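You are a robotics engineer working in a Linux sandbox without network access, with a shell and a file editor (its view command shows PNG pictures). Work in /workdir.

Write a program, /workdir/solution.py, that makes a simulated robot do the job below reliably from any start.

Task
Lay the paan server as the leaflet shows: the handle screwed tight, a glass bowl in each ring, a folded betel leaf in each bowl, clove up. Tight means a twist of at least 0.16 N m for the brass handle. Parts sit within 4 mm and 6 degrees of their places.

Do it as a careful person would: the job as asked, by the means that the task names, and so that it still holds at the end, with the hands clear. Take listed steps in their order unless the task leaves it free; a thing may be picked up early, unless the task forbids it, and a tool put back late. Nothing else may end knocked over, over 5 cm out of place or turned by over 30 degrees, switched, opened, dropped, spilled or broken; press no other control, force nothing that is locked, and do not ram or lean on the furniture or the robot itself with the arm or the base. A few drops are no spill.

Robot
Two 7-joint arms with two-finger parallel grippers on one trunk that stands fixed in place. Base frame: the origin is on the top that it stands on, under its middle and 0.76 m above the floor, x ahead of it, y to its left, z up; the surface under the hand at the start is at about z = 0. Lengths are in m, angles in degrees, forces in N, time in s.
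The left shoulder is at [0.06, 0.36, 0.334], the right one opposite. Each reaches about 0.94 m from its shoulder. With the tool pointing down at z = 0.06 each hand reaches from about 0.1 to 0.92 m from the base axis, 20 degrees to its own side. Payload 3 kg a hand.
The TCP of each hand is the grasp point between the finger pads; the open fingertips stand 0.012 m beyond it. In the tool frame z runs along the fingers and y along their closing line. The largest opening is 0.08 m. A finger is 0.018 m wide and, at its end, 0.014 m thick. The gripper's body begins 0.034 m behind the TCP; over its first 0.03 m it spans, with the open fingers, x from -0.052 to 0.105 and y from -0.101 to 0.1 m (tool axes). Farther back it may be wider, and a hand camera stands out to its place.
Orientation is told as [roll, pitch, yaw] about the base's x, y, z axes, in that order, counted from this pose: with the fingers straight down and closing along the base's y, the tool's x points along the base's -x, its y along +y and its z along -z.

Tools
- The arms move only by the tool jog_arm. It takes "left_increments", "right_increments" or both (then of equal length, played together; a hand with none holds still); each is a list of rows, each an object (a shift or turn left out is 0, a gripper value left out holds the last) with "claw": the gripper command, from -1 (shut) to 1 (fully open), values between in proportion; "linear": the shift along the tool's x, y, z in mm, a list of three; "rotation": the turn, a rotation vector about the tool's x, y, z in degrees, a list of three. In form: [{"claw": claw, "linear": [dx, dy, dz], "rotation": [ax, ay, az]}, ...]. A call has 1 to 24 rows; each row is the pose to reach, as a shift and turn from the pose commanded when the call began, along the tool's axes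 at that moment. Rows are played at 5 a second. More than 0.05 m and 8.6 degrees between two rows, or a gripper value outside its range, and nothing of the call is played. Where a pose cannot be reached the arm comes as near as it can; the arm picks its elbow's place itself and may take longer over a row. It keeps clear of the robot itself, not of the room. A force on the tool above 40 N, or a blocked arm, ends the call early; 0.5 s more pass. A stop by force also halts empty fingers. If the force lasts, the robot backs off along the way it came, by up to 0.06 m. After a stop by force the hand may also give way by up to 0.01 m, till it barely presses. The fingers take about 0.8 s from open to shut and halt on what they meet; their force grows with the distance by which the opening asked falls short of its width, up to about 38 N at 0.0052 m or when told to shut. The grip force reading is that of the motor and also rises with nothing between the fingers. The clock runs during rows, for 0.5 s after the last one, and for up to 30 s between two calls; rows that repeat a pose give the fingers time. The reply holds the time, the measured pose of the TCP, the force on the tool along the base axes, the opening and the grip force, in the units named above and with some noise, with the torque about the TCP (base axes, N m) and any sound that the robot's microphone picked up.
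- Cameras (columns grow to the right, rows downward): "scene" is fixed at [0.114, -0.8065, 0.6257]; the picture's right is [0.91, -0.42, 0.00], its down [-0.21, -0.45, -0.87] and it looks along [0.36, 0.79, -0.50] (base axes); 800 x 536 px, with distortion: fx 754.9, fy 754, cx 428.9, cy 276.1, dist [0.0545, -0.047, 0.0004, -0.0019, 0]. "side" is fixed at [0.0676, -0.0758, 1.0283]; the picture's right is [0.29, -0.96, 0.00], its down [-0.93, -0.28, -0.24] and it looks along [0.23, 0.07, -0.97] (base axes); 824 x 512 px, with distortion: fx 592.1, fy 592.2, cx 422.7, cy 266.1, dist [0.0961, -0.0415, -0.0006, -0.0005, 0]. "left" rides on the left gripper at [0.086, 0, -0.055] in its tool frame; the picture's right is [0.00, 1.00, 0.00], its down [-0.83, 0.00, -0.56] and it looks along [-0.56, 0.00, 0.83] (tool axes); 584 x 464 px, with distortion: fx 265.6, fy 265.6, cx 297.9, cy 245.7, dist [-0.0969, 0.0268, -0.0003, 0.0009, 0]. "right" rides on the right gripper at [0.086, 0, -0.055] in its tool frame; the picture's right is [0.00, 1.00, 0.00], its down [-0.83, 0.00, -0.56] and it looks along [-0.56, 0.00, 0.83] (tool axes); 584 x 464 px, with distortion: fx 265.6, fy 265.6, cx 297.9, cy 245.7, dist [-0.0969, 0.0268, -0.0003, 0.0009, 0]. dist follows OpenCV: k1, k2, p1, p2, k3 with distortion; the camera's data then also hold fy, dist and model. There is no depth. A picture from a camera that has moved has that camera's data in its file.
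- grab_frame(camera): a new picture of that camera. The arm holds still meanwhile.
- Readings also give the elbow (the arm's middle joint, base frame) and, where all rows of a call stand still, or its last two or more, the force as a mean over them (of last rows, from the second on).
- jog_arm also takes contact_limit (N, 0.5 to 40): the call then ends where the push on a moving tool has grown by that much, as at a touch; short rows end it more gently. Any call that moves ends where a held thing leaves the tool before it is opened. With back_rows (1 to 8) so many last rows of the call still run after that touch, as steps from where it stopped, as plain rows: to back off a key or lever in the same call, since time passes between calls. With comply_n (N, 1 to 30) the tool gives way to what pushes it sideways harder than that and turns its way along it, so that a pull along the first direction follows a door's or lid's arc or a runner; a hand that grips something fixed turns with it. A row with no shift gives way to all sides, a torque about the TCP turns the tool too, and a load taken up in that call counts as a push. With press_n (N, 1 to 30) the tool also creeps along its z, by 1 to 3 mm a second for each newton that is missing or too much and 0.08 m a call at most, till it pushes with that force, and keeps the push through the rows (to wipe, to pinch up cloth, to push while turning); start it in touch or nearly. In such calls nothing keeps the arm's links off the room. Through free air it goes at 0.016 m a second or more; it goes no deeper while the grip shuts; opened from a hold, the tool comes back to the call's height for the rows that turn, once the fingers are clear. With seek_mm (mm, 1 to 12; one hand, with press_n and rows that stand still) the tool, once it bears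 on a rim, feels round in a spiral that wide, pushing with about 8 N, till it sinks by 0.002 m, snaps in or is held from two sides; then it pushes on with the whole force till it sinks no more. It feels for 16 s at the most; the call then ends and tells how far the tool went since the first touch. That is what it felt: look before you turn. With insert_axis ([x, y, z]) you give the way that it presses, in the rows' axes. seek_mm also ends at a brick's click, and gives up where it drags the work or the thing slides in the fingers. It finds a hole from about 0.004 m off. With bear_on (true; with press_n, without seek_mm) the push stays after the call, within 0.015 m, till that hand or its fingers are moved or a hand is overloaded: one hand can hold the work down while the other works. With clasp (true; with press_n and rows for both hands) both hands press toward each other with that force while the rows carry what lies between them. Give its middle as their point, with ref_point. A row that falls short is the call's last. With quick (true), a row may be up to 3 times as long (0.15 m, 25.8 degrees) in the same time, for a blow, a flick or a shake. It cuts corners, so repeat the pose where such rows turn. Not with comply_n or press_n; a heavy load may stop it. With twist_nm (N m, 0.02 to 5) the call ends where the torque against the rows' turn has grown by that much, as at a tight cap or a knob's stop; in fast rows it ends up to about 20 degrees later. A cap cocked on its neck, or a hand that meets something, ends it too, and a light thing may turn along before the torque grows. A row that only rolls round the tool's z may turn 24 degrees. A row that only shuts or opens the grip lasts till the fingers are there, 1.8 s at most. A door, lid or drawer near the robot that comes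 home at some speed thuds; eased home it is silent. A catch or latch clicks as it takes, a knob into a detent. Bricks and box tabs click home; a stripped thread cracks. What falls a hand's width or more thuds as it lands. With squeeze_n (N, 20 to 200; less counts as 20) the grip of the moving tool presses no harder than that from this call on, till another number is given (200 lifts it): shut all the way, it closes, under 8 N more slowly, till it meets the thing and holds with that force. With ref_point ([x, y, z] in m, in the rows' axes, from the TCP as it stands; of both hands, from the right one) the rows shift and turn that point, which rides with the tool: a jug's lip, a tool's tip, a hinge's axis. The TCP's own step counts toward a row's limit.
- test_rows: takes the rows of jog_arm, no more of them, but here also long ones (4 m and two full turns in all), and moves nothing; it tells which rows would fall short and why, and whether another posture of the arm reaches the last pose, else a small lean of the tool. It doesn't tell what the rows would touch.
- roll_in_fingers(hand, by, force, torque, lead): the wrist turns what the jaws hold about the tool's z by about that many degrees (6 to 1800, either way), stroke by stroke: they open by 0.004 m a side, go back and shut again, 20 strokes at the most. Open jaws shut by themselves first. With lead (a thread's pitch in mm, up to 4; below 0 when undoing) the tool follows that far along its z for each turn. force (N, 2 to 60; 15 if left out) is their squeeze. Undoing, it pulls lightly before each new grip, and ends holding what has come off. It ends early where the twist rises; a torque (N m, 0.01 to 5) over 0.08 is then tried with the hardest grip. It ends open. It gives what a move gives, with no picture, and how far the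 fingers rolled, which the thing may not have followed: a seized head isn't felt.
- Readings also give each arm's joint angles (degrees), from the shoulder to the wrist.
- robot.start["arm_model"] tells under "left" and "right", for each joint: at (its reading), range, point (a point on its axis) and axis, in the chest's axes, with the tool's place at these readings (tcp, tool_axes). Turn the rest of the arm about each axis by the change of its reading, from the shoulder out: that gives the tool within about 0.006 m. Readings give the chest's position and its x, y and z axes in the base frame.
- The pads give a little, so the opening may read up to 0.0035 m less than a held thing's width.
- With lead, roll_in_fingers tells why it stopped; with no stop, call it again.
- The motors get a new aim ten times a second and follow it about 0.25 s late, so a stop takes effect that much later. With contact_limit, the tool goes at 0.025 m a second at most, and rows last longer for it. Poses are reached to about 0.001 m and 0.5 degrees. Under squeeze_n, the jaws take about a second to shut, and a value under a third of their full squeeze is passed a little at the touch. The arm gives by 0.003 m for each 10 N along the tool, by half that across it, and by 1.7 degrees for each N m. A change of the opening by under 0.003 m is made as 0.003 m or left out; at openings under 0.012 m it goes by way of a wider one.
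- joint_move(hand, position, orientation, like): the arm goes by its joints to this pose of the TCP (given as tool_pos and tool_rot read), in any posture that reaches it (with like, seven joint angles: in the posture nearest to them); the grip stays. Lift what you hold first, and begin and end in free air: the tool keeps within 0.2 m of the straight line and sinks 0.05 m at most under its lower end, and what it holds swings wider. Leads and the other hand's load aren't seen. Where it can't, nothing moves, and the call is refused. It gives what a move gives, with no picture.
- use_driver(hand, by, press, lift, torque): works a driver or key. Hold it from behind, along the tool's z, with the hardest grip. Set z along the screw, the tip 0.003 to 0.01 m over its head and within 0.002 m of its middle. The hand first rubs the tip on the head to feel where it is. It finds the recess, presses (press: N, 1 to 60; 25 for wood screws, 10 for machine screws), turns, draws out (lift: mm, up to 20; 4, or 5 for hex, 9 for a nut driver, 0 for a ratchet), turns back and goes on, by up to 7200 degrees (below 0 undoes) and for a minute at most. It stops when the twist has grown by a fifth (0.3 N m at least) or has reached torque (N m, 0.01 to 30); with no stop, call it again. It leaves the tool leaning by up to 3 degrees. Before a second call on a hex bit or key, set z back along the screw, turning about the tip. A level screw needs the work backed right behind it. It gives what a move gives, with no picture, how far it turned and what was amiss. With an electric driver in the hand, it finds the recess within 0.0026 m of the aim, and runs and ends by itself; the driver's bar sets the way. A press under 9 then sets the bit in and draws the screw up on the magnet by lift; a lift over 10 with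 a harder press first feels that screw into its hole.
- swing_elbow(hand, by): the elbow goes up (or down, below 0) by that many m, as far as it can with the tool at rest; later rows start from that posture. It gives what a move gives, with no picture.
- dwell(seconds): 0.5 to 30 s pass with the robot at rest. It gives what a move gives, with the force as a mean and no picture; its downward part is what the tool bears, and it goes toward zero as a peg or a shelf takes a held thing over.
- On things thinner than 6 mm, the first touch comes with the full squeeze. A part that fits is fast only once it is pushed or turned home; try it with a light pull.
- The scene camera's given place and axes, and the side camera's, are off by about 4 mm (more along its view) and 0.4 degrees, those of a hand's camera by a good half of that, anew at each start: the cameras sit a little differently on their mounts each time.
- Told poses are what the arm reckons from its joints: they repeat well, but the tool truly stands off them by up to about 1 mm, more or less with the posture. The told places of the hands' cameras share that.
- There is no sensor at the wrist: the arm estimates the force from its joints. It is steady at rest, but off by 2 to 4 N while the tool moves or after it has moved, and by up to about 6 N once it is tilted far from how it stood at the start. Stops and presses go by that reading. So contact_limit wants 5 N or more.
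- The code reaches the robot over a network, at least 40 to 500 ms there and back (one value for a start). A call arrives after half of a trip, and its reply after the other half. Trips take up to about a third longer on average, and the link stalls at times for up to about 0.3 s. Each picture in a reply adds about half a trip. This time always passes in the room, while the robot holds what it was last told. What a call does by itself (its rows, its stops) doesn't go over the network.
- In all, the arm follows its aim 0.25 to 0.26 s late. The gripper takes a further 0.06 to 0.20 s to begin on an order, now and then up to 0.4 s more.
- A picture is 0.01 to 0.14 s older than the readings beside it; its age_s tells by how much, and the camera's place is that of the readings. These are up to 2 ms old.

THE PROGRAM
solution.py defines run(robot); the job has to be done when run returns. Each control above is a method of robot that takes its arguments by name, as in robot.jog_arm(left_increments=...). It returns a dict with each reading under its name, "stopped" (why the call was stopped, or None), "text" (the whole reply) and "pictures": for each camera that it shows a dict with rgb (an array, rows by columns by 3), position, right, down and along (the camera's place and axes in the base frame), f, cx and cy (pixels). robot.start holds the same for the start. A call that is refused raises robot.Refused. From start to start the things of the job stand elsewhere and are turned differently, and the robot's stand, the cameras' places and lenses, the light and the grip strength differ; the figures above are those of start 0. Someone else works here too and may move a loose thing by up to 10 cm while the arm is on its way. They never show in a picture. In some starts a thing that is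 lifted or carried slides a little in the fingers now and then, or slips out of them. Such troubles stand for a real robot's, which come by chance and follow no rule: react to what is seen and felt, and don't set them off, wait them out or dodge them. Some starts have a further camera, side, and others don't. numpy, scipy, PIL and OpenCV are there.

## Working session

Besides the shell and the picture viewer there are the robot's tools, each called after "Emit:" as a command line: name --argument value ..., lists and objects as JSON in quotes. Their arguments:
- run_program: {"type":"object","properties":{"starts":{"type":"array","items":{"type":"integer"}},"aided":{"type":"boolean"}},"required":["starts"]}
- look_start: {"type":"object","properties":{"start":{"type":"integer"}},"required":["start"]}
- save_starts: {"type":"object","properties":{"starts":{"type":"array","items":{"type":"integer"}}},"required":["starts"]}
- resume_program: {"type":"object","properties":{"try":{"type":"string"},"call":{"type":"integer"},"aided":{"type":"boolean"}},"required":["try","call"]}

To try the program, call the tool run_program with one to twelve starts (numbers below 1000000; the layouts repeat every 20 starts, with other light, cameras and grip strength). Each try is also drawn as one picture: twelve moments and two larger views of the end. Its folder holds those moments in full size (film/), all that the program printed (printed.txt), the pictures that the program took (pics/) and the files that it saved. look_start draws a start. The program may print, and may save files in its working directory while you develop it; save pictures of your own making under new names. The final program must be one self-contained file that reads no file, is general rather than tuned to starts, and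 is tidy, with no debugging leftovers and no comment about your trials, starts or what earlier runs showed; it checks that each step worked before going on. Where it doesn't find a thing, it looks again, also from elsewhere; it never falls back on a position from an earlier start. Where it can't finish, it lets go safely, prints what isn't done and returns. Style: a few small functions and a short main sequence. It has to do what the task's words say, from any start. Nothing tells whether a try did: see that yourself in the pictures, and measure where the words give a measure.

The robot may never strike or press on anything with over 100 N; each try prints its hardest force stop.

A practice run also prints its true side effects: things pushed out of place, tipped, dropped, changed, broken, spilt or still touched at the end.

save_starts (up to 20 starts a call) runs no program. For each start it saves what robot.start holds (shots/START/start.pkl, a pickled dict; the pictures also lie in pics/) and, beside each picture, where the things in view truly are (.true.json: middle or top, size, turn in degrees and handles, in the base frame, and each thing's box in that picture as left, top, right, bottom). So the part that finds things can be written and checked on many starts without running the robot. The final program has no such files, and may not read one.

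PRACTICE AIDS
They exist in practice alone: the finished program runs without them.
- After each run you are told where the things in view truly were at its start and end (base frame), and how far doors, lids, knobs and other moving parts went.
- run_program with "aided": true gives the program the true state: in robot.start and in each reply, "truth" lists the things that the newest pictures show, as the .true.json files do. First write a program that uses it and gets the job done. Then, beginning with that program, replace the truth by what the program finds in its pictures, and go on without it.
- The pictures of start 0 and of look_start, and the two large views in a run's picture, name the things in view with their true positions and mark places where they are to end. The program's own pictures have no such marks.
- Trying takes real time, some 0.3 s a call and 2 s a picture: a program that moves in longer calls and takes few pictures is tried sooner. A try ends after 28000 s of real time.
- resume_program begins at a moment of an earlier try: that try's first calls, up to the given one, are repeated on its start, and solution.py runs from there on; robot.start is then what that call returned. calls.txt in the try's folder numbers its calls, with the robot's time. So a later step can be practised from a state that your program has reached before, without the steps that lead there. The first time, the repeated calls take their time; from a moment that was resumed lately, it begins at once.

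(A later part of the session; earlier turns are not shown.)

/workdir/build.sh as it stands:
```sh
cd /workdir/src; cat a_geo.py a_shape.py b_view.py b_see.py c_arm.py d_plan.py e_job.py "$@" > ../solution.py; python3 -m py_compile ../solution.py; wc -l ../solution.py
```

Emit:
run_program --starts '[136,137,138,139,140,141,142,143,144,145,146,147]'

```text
start 136: the program ran to its end; ended at 552 s after 283 calls; force stops 0; side effects: none; picture: runs/053_start136/film.png
truly, at the start (base frame, m): paan server middle [0.316, 0.147, 0.016], turned -89.0 degrees; glass serving bowl middle [0.237, 0.35, 0.035], turned -90.0 degrees; folded betel leaf middle [0.246, -0.078, 0.02], turned 109.0 degrees; glass serving bowl middle [0.355, 0.35, 0.035], turned -50.0 degrees; folded betel leaf middle [0.319, -0.033, 0.02], turned -18.0 degrees; glass serving bowl middle [0.473, 0.35, 0.035], turned -10.0 degrees; folded betel leaf middle [0.394, -0.042, 0.02], turned 29.0 degrees; brass handle middle [0.47, -0.038, 0.071], turned -90.0 degrees; lid middle [0.6, -0.28, 0.093], turned -102.0 degrees; honey jar middle [0.6, -0.28, 0.048], turned -102.0 degrees; glass bowl middle [0.676, 0.4, 0.027], turned -4.0 degrees; folded betel leaf piece middle [0.671, 0.401, 0.011], its own corners [[0.663, 0.388, 0.011], [0.663, 0.389, 0.014], [0.684, 0.412, 0.017], [0.688, 0.411, 0.016]], 51% lying open; rolled betel leaf piece middle [0.671, 0.419, 0.011], its own corners [[0.658, 0.411, 0.007], [0.657, 0.413, 0.009], [0.681, 0.431, 0.016], [0.684, 0.428, 0.013]], 38% lying open; pale betel leaf piece middle [0.683, 0.389, 0.005], its own corners [[0.677, 0.384, 0.005], [0.676, 0.387, 0.005], [0.687, 0.395, 0.005], [0.69, 0.394, 0.006]], 100% lying open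; dark betel leaf piece middle [0.679, 0.401, 0.006], its own corners [[0.669, 0.384, 0.006], [0.658, 0.396, 0.006], [0.684, 0.417, 0.006], [0.697, 0.396, 0.007]], 100% lying open; pointed betel leaf piece middle [0.686, 0.413, 0.009], its own corners [[0.673, 0.395, 0.005], [0.66, 0.412, 0.006], [0.705, 0.416, 0.018], [0.705, 0.415, 0.017]], 100% lying open
truly, at the end (base frame, m): paan server middle [0.316, 0.147, 0.016], turned -89.0 degrees; glass serving bowl middle [0.285, 0.096, 0.044], turned -177.0 degrees; folded betel leaf middle [0.28, 0.204, 0.033], turned 151.0 degrees; glass serving bowl middle [0.377, 0.148, 0.043], turned -64.0 degrees; folded betel leaf middle [0.383, 0.15, 0.033], turned 31.0 degrees; glass serving bowl middle [0.283, 0.202, 0.043], turned -39.0 degrees; folded betel leaf middle [0.289, 0.096, 0.034], turned 30.0 degrees; brass handle middle [0.316, 0.147, 0.082], turned -69.0 degrees; fresh betel leaf middle [0.399, 0.594, 0.005], its own corners [[0.341, 0.611, 0.004], [0.356, 0.552, 0.006], [0.412, 0.562, 0.005], [0.395, 0.629, 0.004]], 100% lying open; steel thali middle [0.37, 0.56, 0.012], turned -90.0 degrees; fresh betel leaf middle [0.321, 0.555, 0.005], its own corners [[0.297, 0.498, 0.004], [0.355, 0.504, 0.005], [0.324, 0.62, 0.004], [0.321, 0.62, 0.004]], 100% lying open; fresh betel leaf middle [0.397, 0.516, 0.005], its own corners [[0.359, 0.555, 0.005], [0.345, 0.506, 0.006], [0.402, 0.49, 0.005], [0.416, 0.537, 0.004]], 100% lying open; side plate middle [0.31, -0.435, 0.01], turned -90.0 degrees; lid middle [0.56, -0.45, 0.059], turned -12.0 degrees; steel tumbler middle [0.615, 0.515, 0.049], turned -90.0 degrees; food box middle [0.56, -0.45, 0.03], turned -12.0 degrees
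The server is laid.
END calls 283 pics 50 clock 551.4 real 739

start 137: the program ran to its end; ended at 560 s after 288 calls; force stops 0; side effects: none; picture: runs/053_start137/film.png
truly, at the start (base frame, m): paan server middle [0.31, -0.046, 0.016], turned -90.0 degrees; glass serving bowl middle [0.237, 0.15, 0.035], turned -90.0 degrees; folded betel leaf middle [0.245, -0.28, 0.02], turned 56.0 degrees; glass serving bowl middle [0.355, 0.15, 0.035], turned -50.0 degrees; folded betel leaf middle [0.319, -0.233, 0.02], turned -18.0 degrees; glass serving bowl middle [0.473, 0.15, 0.035], turned -10.0 degrees; folded betel leaf middle [0.419, -0.246, 0.02], turned 90.0 degrees; brass handle middle [0.47, -0.238, 0.071], turned -90.0 degrees; leaflet middle [0.651, -0.086, 0.133], turned -90.0 degrees; lid middle [0.6, -0.48, 0.093], turned -102.0 degrees; lid middle [0.56, -0.65, 0.059], turned -12.0 degrees; steel cup of cardamom pods middle [0.415, -0.435, 0.02], turned -90.0 degrees; side plate middle [0.31, -0.635, 0.01], turned -90.0 degrees; food box middle [0.56, -0.65, 0.03], turned -12.0 degrees; honey jar middle [0.6, -0.48, 0.048], turned -102.0 degrees; steel cup of fennel seeds middle [0.38, -0.35, 0.02], turned -90.0 degrees
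truly, at the end (base frame, m): paan server middle [0.306, -0.049, 0.016], turned -91.0 degrees; glass serving bowl middle [0.273, -0.103, 0.043], turned -93.0 degrees; folded betel leaf middle [0.278, 0.01, 0.033], turned 28.0 degrees; glass serving bowl middle [0.37, -0.05, 0.043], turned -64.0 degrees; folded betel leaf middle [0.373, -0.048, 0.033], turned 29.0 degrees; glass serving bowl middle [0.275, 0.008, 0.043], turned -40.0 degrees; folded betel leaf middle [0.277, -0.101, 0.033], turned 29.0 degrees; brass handle middle [0.306, -0.049, 0.082], turned -61.0 degrees; side plate middle [0.31, -0.635, 0.01], turned -90.0 degrees; napkin middle [0.31, 0.585, 0.002], its own corners [[0.233, 0.653, 0.001], [0.232, 0.647, 0.002], [0.237, 0.648, 0.003], [0.239, 0.65, 0.004]], 27% lying open; lid middle [0.56, -0.65, 0.059], turned -12.0 degrees; lid middle [0.6, -0.48, 0.093], turned -102.0 degrees; steel cup of cardamom pods middle [0.415, -0.435, 0.02], turned -90.0 degrees; food box middle [0.56, -0.65, 0.03], turned -12.0 degrees; water jug middle [0.64, 0.56, 0.105], turned -125.0 degrees; fresh betel leaf middle [0.399, 0.394, 0.005], its own corners [[0.341, 0.411, 0.004], [0.356, 0.352, 0.006], [0.412, 0.362, 0.005], [0.395, 0.429, 0.004]], 100% lying open
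Setback: the handle is not where it was expected
The server is laid.
END calls 288 pics 56 clock 560.4 real 753

start 138: the program ran to its end; ended at 534 s after 280 calls; force stops 0; side effects: none; picture: runs/053_start138/film.png
truly, at the start (base frame, m): paan server middle [0.305, 0.005, 0.016], turned -90.0 degrees; glass serving bowl middle [0.237, 0.2, 0.035], turned -90.0 degrees; folded betel leaf middle [0.2, -0.187, 0.02], turned -109.0 degrees; glass serving bowl middle [0.355, 0.2, 0.035], turned -50.0 degrees; folded betel leaf middle [0.307, -0.185, 0.02], turned -15.0 degrees; glass serving bowl middle [0.473, 0.2, 0.035], turned -10.0 degrees; folded betel leaf middle [0.398, -0.184, 0.02], turned -154.0 degrees; brass handle middle [0.458, -0.183, 0.071], turned -87.0 degrees; leaflet middle [0.641, -0.048, 0.133], turned -90.0 degrees; lid middle [0.6, -0.43, 0.093], turned -102.0 degrees; steel cup of rock sugar middle [0.47, -0.305, 0.02], turned -90.0 degrees; steel cup of cardamom pods middle [0.415, -0.385, 0.02], turned -90.0 degrees; steel cup of fennel seeds middle [0.38, -0.3, 0.02], turned -90.0 degrees; honey jar middle [0.6, -0.43, 0.048], turned -102.0 degrees; leaf board middle [0.343, -0.188, 0.01], turned -87.0 degrees; glass bowl middle [0.635, 0.254, 0.027], turned -13.0 degrees
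truly, at the end (base frame, m): paan server middle [0.305, 0.005, 0.016], turned -90.0 degrees; glass serving bowl middle [0.271, -0.051, 0.043], turned -135.0 degrees; folded betel leaf middle [0.273, 0.054, 0.033], turned -91.0 degrees; glass serving bowl middle [0.368, 0.004, 0.043], turned -63.0 degrees; folded betel leaf middle [0.371, 0.007, 0.033], turned 29.0 degrees; glass serving bowl middle [0.273, 0.058, 0.043], turned 5.0 degrees; folded betel leaf middle [0.269, -0.048, 0.034], turned 151.0 degrees; brass handle middle [0.305, 0.005, 0.082], turned -54.0 degrees; side plate middle [0.31, -0.585, 0.01], turned -90.0 degrees; napkin middle [0.31, 0.635, 0.002], its own corners [[0.233, 0.703, 0.001], [0.232, 0.697, 0.002], [0.237, 0.698, 0.003], [0.239, 0.7, 0.004]], 27% lying open; lid middle [0.56, -0.6, 0.059], turned -12.0 degrees; fresh betel leaf middle [0.399, 0.444, 0.005], its own corners [[0.341, 0.461, 0.004], [0.356, 0.402, 0.006], [0.412, 0.412, 0.005], [0.395, 0.479, 0.004]], 100% lying open; food box middle [0.56, -0.6, 0.03], turned -12.0 degrees; water jug middle [0.64, 0.61, 0.105], turned -125.0 degrees; steel thali middle [0.37, 0.41, 0.012], turned -90.0 degrees; lid middle [0.6, -0.43, 0.093], turned -102.0 degrees
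The server is laid.
END calls 280 pics 51 clock 533.9 real 751

start 139: the program ran to its end; ended at 559 s after 320 calls; force stops 0; side effects: none; picture: runs/053_start139/film.png
truly, at the start (base frame, m): paan server middle [0.305, 0.105, 0.016], turned -90.0 degrees; glass serving bowl middle [0.237, 0.3, 0.035], turned -90.0 degrees; folded betel leaf middle [0.207, -0.123, 0.02], turned -171.0 degrees; glass serving bowl middle [0.355, 0.3, 0.035], turned -50.0 degrees; folded betel leaf middle [0.312, -0.053, 0.02], turned -160.0 degrees; glass serving bowl middle [0.485, 0.264, 0.035], turned 92.0 degrees; folded betel leaf middle [0.405, -0.067, 0.02], turned 177.0 degrees; brass handle middle [0.466, -0.08, 0.071], turned -89.0 degrees; lid middle [0.6, -0.33, 0.093], turned -102.0 degrees; honey jar middle [0.6, -0.33, 0.048], turned -102.0 degrees; steel cup of rock sugar middle [0.47, -0.205, 0.02], turned -90.0 degrees; glass bowl middle [0.684, 0.347, 0.027], turned -3.0 degrees; folded betel leaf piece middle [0.679, 0.347, 0.011], its own corners [[0.671, 0.335, 0.011], [0.67, 0.336, 0.014], [0.692, 0.359, 0.017], [0.695, 0.358, 0.016]], 52% lying open; steel tumbler middle [0.615, 0.465, 0.049], turned -90.0 degrees; steel cup of cardamom pods middle [0.415, -0.285, 0.02], turned -90.0 degrees; rolled betel leaf piece middle [0.679, 0.366, 0.011], its own corners [[0.666, 0.358, 0.007], [0.664, 0.36, 0.009], [0.688, 0.378, 0.017], [0.691, 0.375, 0.013]], 37% lying open
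truly, at the end (base frame, m): paan server middle [0.305, 0.105, 0.016], turned -90.0 degrees; glass serving bowl middle [0.272, 0.05, 0.043], turned -165.0 degrees; folded betel leaf middle [0.273, 0.156, 0.033], turned -90.0 degrees; glass serving bowl middle [0.367, 0.103, 0.043], turned -66.0 degrees; folded betel leaf middle [0.365, 0.107, 0.033], turned 150.0 degrees; glass serving bowl middle [0.274, 0.16, 0.043], turned 107.0 degrees; folded betel leaf middle [0.27, 0.054, 0.033], turned 150.0 degrees; brass handle middle [0.305, 0.105, 0.082], turned -59.0 degrees; fresh betel leaf middle [0.399, 0.544, 0.005], its own corners [[0.341, 0.561, 0.004], [0.356, 0.502, 0.006], [0.412, 0.512, 0.005], [0.395, 0.579, 0.004]], 100% lying open; steel thali middle [0.37, 0.51, 0.012], turned -90.0 degrees; fresh betel leaf middle [0.321, 0.505, 0.005], its own corners [[0.297, 0.448, 0.004], [0.355, 0.454, 0.005], [0.324, 0.57, 0.004], [0.321, 0.57, 0.004]], 100% lying open; napkin middle [0.31, 0.735, 0.002], its own corners [[0.233, 0.803, 0.001], [0.232, 0.797, 0.002], [0.237, 0.798, 0.003], [0.239, 0.8, 0.004]], 27% lying open; side plate middle [0.31, -0.485, 0.01], turned -90.0 degrees; fresh betel leaf middle [0.397, 0.466, 0.005], its own corners [[0.359, 0.505, 0.005], [0.345, 0.456, 0.006], [0.402, 0.44, 0.005], [0.416, 0.487, 0.004]], 100% lying open; lid middle [0.56, -0.5, 0.059], turned -12.0 degrees; food box middle [0.56, -0.5, 0.03], turned -12.0 degrees
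The server is laid.
END calls 320 pics 55 clock 559.3 real 759

start 140: the program ran to its end; ended at 492 s after 270 calls; force stops 0; side effects: none; picture: runs/053_start140/film.png
truly, at the start (base frame, m): paan server middle [0.305, 0.005, 0.016], turned -90.0 degrees; glass serving bowl middle [0.237, 0.2, 0.035], turned -90.0 degrees; folded betel leaf middle [0.273, -0.147, 0.02], turned 110.0 degrees; glass serving bowl middle [0.355, 0.2, 0.035], turned -50.0 degrees; folded betel leaf middle [0.344, -0.209, 0.02], turned 120.0 degrees; glass serving bowl middle [0.473, 0.2, 0.035], turned -10.0 degrees; folded betel leaf middle [0.456, -0.121, 0.015], turned 156.0 degrees; brass handle middle [0.47, -0.188, 0.071], turned -90.0 degrees; leaflet middle [0.649, -0.016, 0.133], turned -88.0 degrees; lid middle [0.6, -0.43, 0.093], turned -102.0 degrees; honey jar middle [0.6, -0.43, 0.048], turned -102.0 degrees; lid middle [0.56, -0.6, 0.059], turned -12.0 degrees; steel cup of cardamom pods middle [0.415, -0.385, 0.02], turned -90.0 degrees; glass bowl middle [0.696, 0.261, 0.027], turned 2.0 degrees; steel cup of rock sugar middle [0.47, -0.305, 0.02], turned -90.0 degrees; food box middle [0.56, -0.6, 0.03], turned -12.0 degrees
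truly, at the end (base frame, m): paan server middle [0.305, 0.005, 0.016], turned -90.0 degrees; glass serving bowl middle [0.273, -0.049, 0.043], turned -138.0 degrees; folded betel leaf middle [0.269, 0.062, 0.033], turned 149.0 degrees; glass serving bowl middle [0.368, 0.003, 0.043], turned -67.0 degrees; folded betel leaf middle [0.366, 0.005, 0.033], turned 150.0 degrees; glass serving bowl middle [0.273, 0.058, 0.043], turned 5.0 degrees; folded betel leaf middle [0.268, -0.048, 0.033], turned 151.0 degrees; brass handle middle [0.305, 0.005, 0.082], turned -53.0 degrees; side plate middle [0.31, -0.585, 0.01], turned -90.0 degrees; napkin middle [0.31, 0.635, 0.002], its own corners [[0.233, 0.703, 0.001], [0.232, 0.697, 0.002], [0.237, 0.698, 0.003], [0.239, 0.7, 0.004]], 27% lying open; lid middle [0.56, -0.6, 0.059], turned -12.0 degrees; food box middle [0.56, -0.6, 0.03], turned -12.0 degrees; fresh betel leaf middle [0.399, 0.444, 0.005], its own corners [[0.341, 0.461, 0.004], [0.356, 0.402, 0.006], [0.412, 0.412, 0.005], [0.395, 0.479, 0.004]], 100% lying open; steel thali middle [0.37, 0.41, 0.012], turned -90.0 degrees; lid middle [0.6, -0.43, 0.093], turned -102.0 degrees; steel cup of cardamom pods middle [0.415, -0.385, 0.02], turned -90.0 degrees
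The server is laid.
END calls 270 pics 50 clock 492.0 real 697

start 141: the program ran to its end; ended at 641 s after 317 calls; force stops 0; side effects: none; picture: runs/053_start141/film.png
truly, at the start (base frame, m): paan server middle [0.255, 0.005, 0.016], turned -90.0 degrees; glass serving bowl middle [0.187, 0.2, 0.035], turned -90.0 degrees; folded betel leaf middle [0.13, -0.153, 0.015], turned 174.0 degrees; glass serving bowl middle [0.305, 0.2, 0.035], turned -50.0 degrees; folded betel leaf middle [0.269, -0.183, 0.02], turned -18.0 degrees; glass serving bowl middle [0.423, 0.2, 0.035], turned -10.0 degrees; folded betel leaf middle [0.344, -0.192, 0.02], turned 29.0 degrees; brass handle middle [0.42, -0.188, 0.071], turned -90.0 degrees; leaflet middle [0.593, -0.03, 0.133], turned -90.0 degrees; steel cup of cardamom pods middle [0.365, -0.385, 0.02], turned -90.0 degrees; lid middle [0.55, -0.43, 0.093], turned -102.0 degrees; steel cup of fennel seeds middle [0.33, -0.3, 0.02], turned -90.0 degrees; steel cup of rock sugar middle [0.42, -0.305, 0.02], turned -90.0 degrees; honey jar middle [0.55, -0.43, 0.048], turned -102.0 degrees; lid middle [0.51, -0.6, 0.059], turned -12.0 degrees; glass bowl middle [0.623, 0.257, 0.027], turned -6.0 degrees
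truly, at the end (base frame, m): paan server middle [0.255, 0.005, 0.016], turned -90.0 degrees; glass serving bowl middle [0.22, -0.05, 0.044], turned -166.0 degrees; folded betel leaf middle [0.223, 0.056, 0.033], turned -89.0 degrees; glass serving bowl middle [0.317, 0.005, 0.043], turned -65.0 degrees; folded betel leaf middle [0.321, 0.007, 0.033], turned 29.0 degrees; glass serving bowl middle [0.223, 0.06, 0.043], turned -71.0 degrees; folded betel leaf middle [0.227, -0.048, 0.034], turned 30.0 degrees; brass handle middle [0.255, 0.005, 0.082], turned -50.0 degrees; lid middle [0.51, -0.6, 0.059], turned -12.0 degrees; side plate middle [0.26, -0.585, 0.01], turned -90.0 degrees; napkin middle [0.26, 0.635, 0.002], its own corners [[0.183, 0.703, 0.001], [0.182, 0.697, 0.002], [0.187, 0.698, 0.003], [0.189, 0.7, 0.004]], 27% lying open; water jug middle [0.59, 0.61, 0.105], turned -125.0 degrees; food box middle [0.51, -0.6, 0.03], turned -12.0 degrees; lid middle [0.55, -0.43, 0.093], turned -102.0 degrees; fresh betel leaf middle [0.349, 0.444, 0.005], its own corners [[0.291, 0.461, 0.004], [0.306, 0.402, 0.006], [0.362, 0.412, 0.005], [0.345, 0.479, 0.004]], 100% lying open; steel thali middle [0.32, 0.41, 0.012], turned -90.0 degrees
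The server is laid.
END calls 317 pics 55 clock 641.3 real 834

start 142: the program ran to its end; ended at 558 s after 315 calls; force stops 0; side effects: none; picture: runs/053_start142/film.png
truly, at the start (base frame, m): paan server middle [0.255, 0.005, 0.016], turned -90.0 degrees; glass serving bowl middle [0.187, 0.2, 0.035], turned -90.0 degrees; folded betel leaf middle [0.179, -0.161, 0.02], turned 101.0 degrees; glass serving bowl middle [0.305, 0.2, 0.035], turned -50.0 degrees; folded betel leaf middle [0.335, -0.215, 0.02], turned 84.0 degrees; glass serving bowl middle [0.423, 0.2, 0.035], turned -10.0 degrees; folded betel leaf middle [0.359, -0.153, 0.02], turned -4.0 degrees; brass handle middle [0.42, -0.188, 0.071], turned -90.0 degrees; leaflet middle [0.595, -0.021, 0.133], turned -91.0 degrees; lid middle [0.55, -0.43, 0.093], turned -102.0 degrees; lid middle [0.51, -0.6, 0.059], turned -12.0 degrees; honey jar middle [0.55, -0.43, 0.048], turned -102.0 degrees; food box middle [0.51, -0.6, 0.03], turned -12.0 degrees; steel cup of cardamom pods middle [0.365, -0.385, 0.02], turned -90.0 degrees; glass bowl middle [0.604, 0.259, 0.027], turned 0.0 degrees; pale betel leaf piece middle [0.614, 0.247, 0.005], its own corners [[0.607, 0.243, 0.005], [0.607, 0.246, 0.005], [0.62, 0.252, 0.005], [0.622, 0.249, 0.006]], 100% lying open
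truly, at the end (base frame, m): paan server middle [0.255, 0.005, 0.016], turned -90.0 degrees; glass serving bowl middle [0.221, -0.05, 0.043], turned -166.0 degrees; folded betel leaf middle [0.219, 0.063, 0.033], turned 150.0 degrees; glass serving bowl middle [0.318, 0.005, 0.043], turned -65.0 degrees; folded betel leaf middle [0.313, 0.009, 0.033], turned 150.0 degrees; glass serving bowl middle [0.223, 0.061, 0.043], turned -73.0 degrees; folded betel leaf middle [0.226, -0.047, 0.033], turned 30.0 degrees; brass handle middle [0.255, 0.005, 0.082], turned -47.0 degrees; lid middle [0.51, -0.6, 0.059], turned -12.0 degrees; side plate middle [0.26, -0.585, 0.01], turned -90.0 degrees; water jug middle [0.59, 0.61, 0.105], turned -125.0 degrees; food box middle [0.51, -0.6, 0.03], turned -12.0 degrees; lid middle [0.55, -0.43, 0.093], turned -102.0 degrees; fresh betel leaf middle [0.349, 0.444, 0.005], its own corners [[0.291, 0.461, 0.004], [0.306, 0.402, 0.006], [0.362, 0.412, 0.005], [0.345, 0.479, 0.004]], 100% lying open; steel thali middle [0.32, 0.41, 0.012], turned -90.0 degrees; steel cup of cardamom pods middle [0.365, -0.385, 0.02], turned -90.0 degrees
The server is laid.
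END calls 315 pics 63 clock 558.4 real 804

start 143: the program ran to its end; ended at 626 s after 291 calls; force stops 0; side effects: none; picture: runs/053_start143/film.png
truly, at the start (base frame, m): paan server middle [0.305, 0.105, 0.016], turned -90.0 degrees; glass serving bowl middle [0.237, 0.3, 0.035], turned -90.0 degrees; folded betel leaf middle [0.214, -0.122, 0.02], turned 50.0 degrees; glass serving bowl middle [0.355, 0.3, 0.035], turned -50.0 degrees; folded betel leaf middle [0.322, -0.044, 0.02], turned 79.0 degrees; glass serving bowl middle [0.473, 0.3, 0.035], turned -10.0 degrees; folded betel leaf middle [0.507, -0.023, 0.016], turned -8.0 degrees; brass handle middle [0.47, -0.088, 0.071], turned -90.0 degrees; glass bowl middle [0.64, 0.348, 0.027], turned 20.0 degrees; folded betel leaf piece middle [0.635, 0.347, 0.011], its own corners [[0.633, 0.332, 0.011], [0.632, 0.333, 0.014], [0.643, 0.362, 0.017], [0.646, 0.363, 0.016]], 52% lying open; leaflet middle [0.648, 0.041, 0.133], turned -92.0 degrees; pale betel leaf piece middle [0.653, 0.34, 0.005], its own corners [[0.648, 0.335, 0.005], [0.647, 0.337, 0.005], [0.657, 0.347, 0.005], [0.66, 0.346, 0.006]], 100% lying open; dark betel leaf piece middle [0.642, 0.35, 0.006], its own corners [[0.64, 0.33, 0.006], [0.625, 0.337, 0.006], [0.64, 0.367, 0.006], [0.661, 0.353, 0.007]], 100% lying open; rolled betel leaf piece middle [0.628, 0.363, 0.011], its own corners [[0.619, 0.351, 0.007], [0.617, 0.353, 0.009], [0.632, 0.378, 0.017], [0.636, 0.377, 0.013]], 38% lying open; pointed betel leaf piece middle [0.643, 0.364, 0.009], its own corners [[0.639, 0.343, 0.005], [0.621, 0.353, 0.006], [0.66, 0.374, 0.018], [0.661, 0.373, 0.017]], 100% lying open; lid middle [0.6, -0.33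, 0.093], turned -102.0 degrees
truly, at the end (base frame, m): paan server middle [0.305, 0.105, 0.016], turned -90.0 degrees; glass serving bowl middle [0.274, 0.05, 0.043], turned -166.0 degrees; folded betel leaf middle [0.373, 0.106, 0.033], turned 29.0 degrees; glass serving bowl middle [0.368, 0.105, 0.043], turned -65.0 degrees; folded betel leaf middle [0.271, 0.162, 0.033], turned 149.0 degrees; glass serving bowl middle [0.274, 0.16, 0.043], turned 6.0 degrees; folded betel leaf middle [0.278, 0.053, 0.033], turned 30.0 degrees; brass handle middle [0.305, 0.105, 0.082], turned -60.0 degrees; fresh betel leaf middle [0.399, 0.544, 0.005], its own corners [[0.341, 0.561, 0.004], [0.356, 0.502, 0.006], [0.412, 0.512, 0.005], [0.395, 0.579, 0.004]], 100% lying open; steel thali middle [0.37, 0.51, 0.012], turned -90.0 degrees; napkin middle [0.31, 0.735, 0.002], its own corners [[0.233, 0.803, 0.001], [0.232, 0.797, 0.002], [0.237, 0.798, 0.003], [0.239, 0.8, 0.004]], 27% lying open; fresh betel leaf middle [0.321, 0.505, 0.005], its own corners [[0.297, 0.448, 0.004], [0.355, 0.454, 0.005], [0.324, 0.57, 0.004], [0.321, 0.57, 0.004]], 100% lying open; side plate middle [0.31, -0.485, 0.01], turned -90.0 degrees; fresh betel leaf middle [0.397, 0.466, 0.005], its own corners [[0.359, 0.505, 0.005], [0.345, 0.456, 0.006], [0.402, 0.44, 0.005], [0.416, 0.487, 0.004]], 100% lying open; lid middle [0.56, -0.5, 0.059], turned -12.0 degrees; food box middle [0.56, -0.5, 0.03], turned -12.0 degrees
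The server is laid.
END calls 291 pics 55 clock 625.5 real 844

start 144: the program ran to its end; ended at 617 s after 300 calls; force stops 0; side effects: none; picture: runs/053_start144/film.png
truly, at the start (base frame, m): paan server middle [0.255, 0.055, 0.016], turned -90.0 degrees; glass serving bowl middle [0.187, 0.25, 0.035], turned -90.0 degrees; folded betel leaf middle [0.161, -0.114, 0.02], turned 122.0 degrees; glass serving bowl middle [0.305, 0.25, 0.035], turned -50.0 degrees; folded betel leaf middle [0.254, -0.109, 0.02], turned -151.0 degrees; glass serving bowl middle [0.423, 0.25, 0.035], turned -10.0 degrees; folded betel leaf middle [0.357, -0.151, 0.02], turned -176.0 degrees; brass handle middle [0.417, -0.132, 0.071], turned -89.0 degrees; lid middle [0.55, -0.38, 0.093], turned -102.0 degrees; leaflet middle [0.6, 0.012, 0.133], turned -90.0 degrees; honey jar middle [0.55, -0.38, 0.048], turned -102.0 degrees; lid middle [0.51, -0.55, 0.059], turned -12.0 degrees; glass bowl middle [0.593, 0.29, 0.027], turned -4.0 degrees; steel cup of rock sugar middle [0.42, -0.255, 0.02], turned -90.0 degrees; pale betel leaf piece middle [0.598, 0.278, 0.005], its own corners [[0.593, 0.272, 0.005], [0.592, 0.275, 0.005], [0.602, 0.285, 0.005], [0.605, 0.284, 0.006]], 100% lying open; folded betel leaf piece middle [0.588, 0.291, 0.011], its own corners [[0.58, 0.279, 0.011], [0.58, 0.28, 0.014], [0.602, 0.302, 0.017], [0.605, 0.301, 0.016]], 51% lying open
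truly, at the end (base frame, m): paan server middle [0.255, 0.055, 0.016], turned -90.0 degrees; glass serving bowl middle [0.223, 0.0, 0.043], turned -90.0 degrees; folded betel leaf middle [0.22, 0.113, 0.033], turned 150.0 degrees; glass serving bowl middle [0.318, 0.054, 0.043], turned -66.0 degrees; folded betel leaf middle [0.32, 0.05, 0.033], turned -90.0 degrees; glass serving bowl middle [0.224, 0.11, 0.043], turned 4.0 degrees; folded betel leaf middle [0.22, 0.002, 0.033], turned 150.0 degrees; brass handle middle [0.255, 0.055, 0.082], turned -59.0 degrees; lid middle [0.51, -0.55, 0.059], turned -12.0 degrees; side plate middle [0.26, -0.535, 0.01], turned -90.0 degrees; food box middle [0.51, -0.55, 0.03], turned -12.0 degrees; steel thali middle [0.32, 0.46, 0.012], turned -90.0 degrees; fresh betel leaf middle [0.271, 0.455, 0.005], its own corners [[0.247, 0.398, 0.004], [0.305, 0.404, 0.005], [0.274, 0.52, 0.004], [0.271, 0.52, 0.004]], 100% lying open; fresh betel leaf middle [0.347, 0.416, 0.005], its own corners [[0.309, 0.455, 0.005], [0.295, 0.406, 0.006], [0.352, 0.39, 0.005], [0.366, 0.437, 0.004]], 100% lying open; lid middle [0.55, -0.38, 0.093], turned -102.0 degrees; steel tumbler middle [0.565, 0.415, 0.049], turned -90.0 degrees
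The server is laid.
END calls 300 pics 50 clock 617.3 real 832

start 145: the program ran to its end; ended at 490 s after 267 calls; force stops 0; side effects: none; picture: runs/053_start145/film.png
truly, at the start (base frame, m): paan server middle [0.305, 0.155, 0.016], turned -90.0 degrees; glass serving bowl middle [0.237, 0.35, 0.035], turned -90.0 degrees; folded betel leaf middle [0.268, -0.064, 0.02], turned -45.0 degrees; glass serving bowl middle [0.355, 0.35, 0.035], turned -50.0 degrees; folded betel leaf middle [0.465, 0.027, 0.017], turned -108.0 degrees; glass serving bowl middle [0.473, 0.35, 0.035], turned -10.0 degrees; folded betel leaf middle [0.393, -0.052, 0.02], turned 150.0 degrees; brass handle middle [0.47, -0.038, 0.071], turned -90.0 degrees; leaflet middle [0.645, 0.136, 0.133], turned -89.0 degrees; glass bowl middle [0.688, 0.412, 0.027], turned 0.0 degrees; steel tumbler middle [0.615, 0.515, 0.049], turned -90.0 degrees; folded betel leaf piece middle [0.683, 0.412, 0.011], its own corners [[0.676, 0.399, 0.011], [0.676, 0.4, 0.014], [0.696, 0.424, 0.017], [0.699, 0.424, 0.016]], 51% lying open; rolled betel leaf piece middle [0.682, 0.43, 0.011], its own corners [[0.669, 0.422, 0.007], [0.668, 0.424, 0.009], [0.691, 0.443, 0.016], [0.694, 0.44, 0.013]], 37% lying open; dark betel leaf piece middle [0.691, 0.413, 0.006], its own corners [[0.682, 0.395, 0.006], [0.67, 0.407, 0.006], [0.695, 0.43, 0.006], [0.709, 0.409, 0.007]], 100% lying open; pointed betel leaf piece middle [0.697, 0.426, 0.009], its own corners [[0.685, 0.407, 0.005], [0.672, 0.422, 0.006], [0.716, 0.43, 0.018], [0.716, 0.429, 0.017]], 100% lying open; bowl board middle [0.355, 0.35, 0.004], turned -90.0 degrees
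truly, at the end (base frame, m): paan server middle [0.305, 0.155, 0.016], turned -90.0 degrees; glass serving bowl middle [0.272, 0.099, 0.043], turned 178.0 degrees; folded betel leaf middle [0.276, 0.214, 0.033], turned 29.0 degrees; glass serving bowl middle [0.37, 0.155, 0.043], turned -51.0 degrees; folded betel leaf middle [0.272, 0.097, 0.033], turned -91.0 degrees; glass serving bowl middle [0.273, 0.21, 0.043], turned 127.0 degrees; folded betel leaf middle [0.365, 0.159, 0.033], turned 150.0 degrees; brass handle middle [0.305, 0.155, 0.082], turned -60.0 degrees; fresh betel leaf middle [0.399, 0.594, 0.005], its own corners [[0.341, 0.611, 0.004], [0.356, 0.552, 0.006], [0.412, 0.562, 0.005], [0.395, 0.629, 0.004]], 100% lying open; steel thali middle [0.37, 0.56, 0.012], turned -90.0 degrees; fresh betel leaf middle [0.321, 0.555, 0.005], its own corners [[0.297, 0.498, 0.004], [0.355, 0.504, 0.005], [0.324, 0.62, 0.004], [0.321, 0.62, 0.004]], 100% lying open; fresh betel leaf middle [0.397, 0.516, 0.005], its own corners [[0.359, 0.555, 0.005], [0.345, 0.506, 0.006], [0.402, 0.49, 0.005], [0.416, 0.537, 0.004]], 100% lying open; napkin middle [0.31, 0.785, 0.002], its own corners [[0.233, 0.853, 0.001], [0.232, 0.847, 0.002], [0.237, 0.848, 0.003], [0.239, 0.85, 0.004]], 27% lying open; side plate middle [0.31, -0.435, 0.01], turned -90.0 degrees; lid middle [0.56, -0.45, 0.059], turned -12.0 degrees; steel tumbler middle [0.615, 0.515, 0.049], turned -90.0 degrees
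The server is laid.
END calls 267 pics 50 clock 490.3 real 703

start 146: the program ran to its end; ended at 586 s after 346 calls; force stops 0; side effects: none; picture: runs/053_start146/film.png
truly, at the start (base frame, m): paan server middle [0.295, 0.004, 0.016], turned -89.0 degrees; glass serving bowl middle [0.187, 0.2, 0.035], turned -90.0 degrees; folded betel leaf middle [0.152, -0.255, 0.015], turned -40.0 degrees; glass serving bowl middle [0.305, 0.2, 0.035], turned -50.0 degrees; folded betel leaf middle [0.27, -0.198, 0.02], turned 86.0 degrees; glass serving bowl middle [0.423, 0.2, 0.035], turned -10.0 degrees; folded betel leaf middle [0.351, -0.215, 0.02], turned -28.0 degrees; brass handle middle [0.42, -0.188, 0.071], turned -90.0 degrees; leaflet middle [0.593, -0.03, 0.133], turned -90.0 degrees; lid middle [0.55, -0.43, 0.093], turned -102.0 degrees; lid middle [0.51, -0.6, 0.059], turned -12.0 degrees; food box middle [0.51, -0.6, 0.03], turned -12.0 degrees; honey jar middle [0.55, -0.43, 0.048], turned -102.0 degrees; steel cup of cardamom pods middle [0.365, -0.385, 0.02], turned -90.0 degrees; side plate middle [0.26, -0.585, 0.01], turned -90.0 degrees; steel cup of rock sugar middle [0.42, -0.305, 0.02], turned -90.0 degrees
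truly, at the end (base frame, m): paan server middle [0.294, 0.004, 0.016], turned -89.0 degrees; glass serving bowl middle [0.265, -0.051, 0.043], turned -149.0 degrees; folded betel leaf middle [0.355, 0.0, 0.033], turned -93.0 degrees; glass serving bowl middle [0.357, 0.003, 0.043], turned -64.0 degrees; folded betel leaf middle [0.258, 0.06, 0.033], turned 151.0 degrees; glass serving bowl middle [0.262, 0.058, 0.043], turned -10.0 degrees; folded betel leaf middle [0.265, -0.055, 0.033], turned -89.0 degrees; brass handle middle [0.294, 0.004, 0.082], turned -53.0 degrees; lid middle [0.51, -0.6, 0.059], turned -12.0 degrees; side plate middle [0.26, -0.585, 0.01], turned -90.0 degrees; napkin middle [0.26, 0.635, 0.002], its own corners [[0.183, 0.703, 0.001], [0.182, 0.697, 0.002], [0.187, 0.698, 0.003], [0.189, 0.7, 0.004]], 27% lying open; food box middle [0.51, -0.6, 0.03], turned -12.0 degrees; lid middle [0.55, -0.43, 0.093], turned -102.0 degrees; fresh betel leaf middle [0.349, 0.444, 0.005], its own corners [[0.291, 0.461, 0.004], [0.306, 0.402, 0.006], [0.362, 0.412, 0.005], [0.345, 0.479, 0.004]], 100% lying open; steel thali middle [0.32, 0.41, 0.012], turned -90.0 degrees; steel cup of cardamom pods middle [0.365, -0.385, 0.02], turned -90.0 degrees
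Setback: the leaf is not where it was expected
The server is laid.
END calls 346 pics 59 clock 586.4 real 764

start 147: the program ran to its end; ended at 517 s after 263 calls; force stops 0; side effects: none; picture: runs/053_start147/film.png
truly, at the start (base frame, m): paan server middle [0.305, 0.055, 0.016], turned -90.0 degrees; glass serving bowl middle [0.199, 0.244, 0.035], turned -87.0 degrees; folded betel leaf middle [0.242, -0.148, 0.02], turned -65.0 degrees; glass serving bowl middle [0.317, 0.25, 0.035], turned -47.0 degrees; folded betel leaf middle [0.319, -0.133, 0.02], turned -18.0 degrees; glass serving bowl middle [0.434, 0.256, 0.035], turned -7.0 degrees; folded betel leaf middle [0.459, -0.077, 0.018], turned -38.0 degrees; brass handle middle [0.47, -0.138, 0.071], turned -90.0 degrees; lid middle [0.6, -0.38, 0.093], turned -102.0 degrees; honey jar middle [0.6, -0.38, 0.048], turned -102.0 degrees; steel cup of rock sugar middle [0.47, -0.255, 0.02], turned -90.0 degrees; steel cup of cardamom pods middle [0.415, -0.335, 0.02], turned -90.0 degrees; leaflet middle [0.638, -0.016, 0.133], turned -91.0 degrees; lid middle [0.56, -0.55, 0.059], turned -12.0 degrees; steel cup of fennel seeds middle [0.38, -0.25, 0.02], turned -90.0 degrees; food box middle [0.56, -0.55, 0.03], turned -12.0 degrees
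truly, at the end (base frame, m): paan server middle [0.305, 0.055, 0.016], turned -90.0 degrees; glass serving bowl middle [0.274, -0.002, 0.043], turned -102.0 degrees; folded betel leaf middle [0.276, 0.11, 0.033], turned 30.0 degrees; glass serving bowl middle [0.367, 0.053, 0.043], turned -61.0 degrees; folded betel leaf middle [0.37, 0.057, 0.033], turned 30.0 degrees; glass serving bowl middle [0.274, 0.108, 0.043], turned 4.0 degrees; folded betel leaf middle [0.277, 0.0, 0.033], turned 30.0 degrees; brass handle middle [0.305, 0.055, 0.082], turned -60.0 degrees; side plate middle [0.31, -0.535, 0.01], turned -90.0 degrees; napkin middle [0.31, 0.685, 0.002], its own corners [[0.233, 0.753, 0.001], [0.232, 0.747, 0.002], [0.237, 0.748, 0.003], [0.239, 0.75, 0.004]], 27% lying open; lid middle [0.56, -0.55, 0.059], turned -12.0 degrees; fresh betel leaf middle [0.399, 0.494, 0.005], its own corners [[0.341, 0.511, 0.004], [0.356, 0.452, 0.006], [0.412, 0.462, 0.005], [0.395, 0.529, 0.004]], 100% lying open; steel thali middle [0.37, 0.46, 0.012], turned -90.0 degrees; fresh betel leaf middle [0.321, 0.455, 0.005], its own corners [[0.297, 0.398, 0.004], [0.355, 0.404, 0.005], [0.325, 0.52, 0.004], [0.321, 0.52, 0.004]], 100% lying open; food box middle [0.56, -0.55, 0.03], turned -12.0 degrees; fresh betel leaf middle [0.397, 0.416, 0.005], its own corners [[0.359, 0.455, 0.005], [0.345, 0.406, 0.006], [0.402, 0.39, 0.005], [0.416, 0.437, 0.004]], 100% lying open
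The server is laid.
END calls 263 pics 50 clock 517.4 real 731
```

```bash
cd /workdir && sh build.sh && wc -l solution.py && cmp solution.py sol_053.py && echo same; ls; cat t33.py; cat lg.sh
```

```text
1379 ../solution.py
1379 solution.py
same
__pycache__
build.sh
cal.pkl
cu.py
data.py
dent.py
dent2.py
e1.py
e2.py
e3.py
e4.py
e5.py
e6.py
e7.py
e8.py
ed.py
ex1.py
ex2.py
ex3.py
ex4.py
ex5.py
ex6.py
lg.sh
lib0.py
mont.py
off.py
pics
runs
shots
shp.py
shp2.py
sol_031.py
sol_038.py
sol_038_dev.py
sol_053.py
solution.py
src
src_033
src_038
src_042
src_stroke
src_v1
start0
summ.py
summ.txt
t1.py
t10.py
t11.py
t12.py
t13.py
t14.py
t15.py
t16.py
t17.py
t18.py
t19.py
t2.py
t20.py
t21.py
t22.py
t23.py
t24.py
t25.py
t26.py
t27.py
t28.py
t29.py
t3.py
t30.py
t31.py
t32.py
t33.py
t34.py
t35.py
t4.py
t5.py
t6.py
t7.py
t8.py
t9.py
v
from off import *
ims=[]
for r in sorted(glob.glob('runs/%s_start*'%sys.argv[1])):
    V=views(r);w=at(r,V[-1]['call']);S=[f for f in fits(r) if f['shape']==0][-1]['pose']
    im=crop(w,w.bgr,carried(S,[0,0,.04]),0.13,1,320);cv2.putText(im,r[5:],(3,14),0,0.5,(0,255,255));ims.append(im)
while len(ims)%4: ims.append(ims[0]*0)
cv2.imwrite('v/end.png',np.vstack([np.hstack(ims[i:i+4]) for i in range(0,len(ims),4)]))
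# compact log: lg.sh run [maxlines]
grep -v "seat_bowls\|check_server\|pick_up\|grasp . 1\|fingers rolled\|stops so far" runs/$1/log.txt | sed 's/stopped in row/row/; s/ hand would fall short//; s/; \(another\|no clear\) posture.*//' | cut -c1-${3:-170} | head -${2:-70}
```

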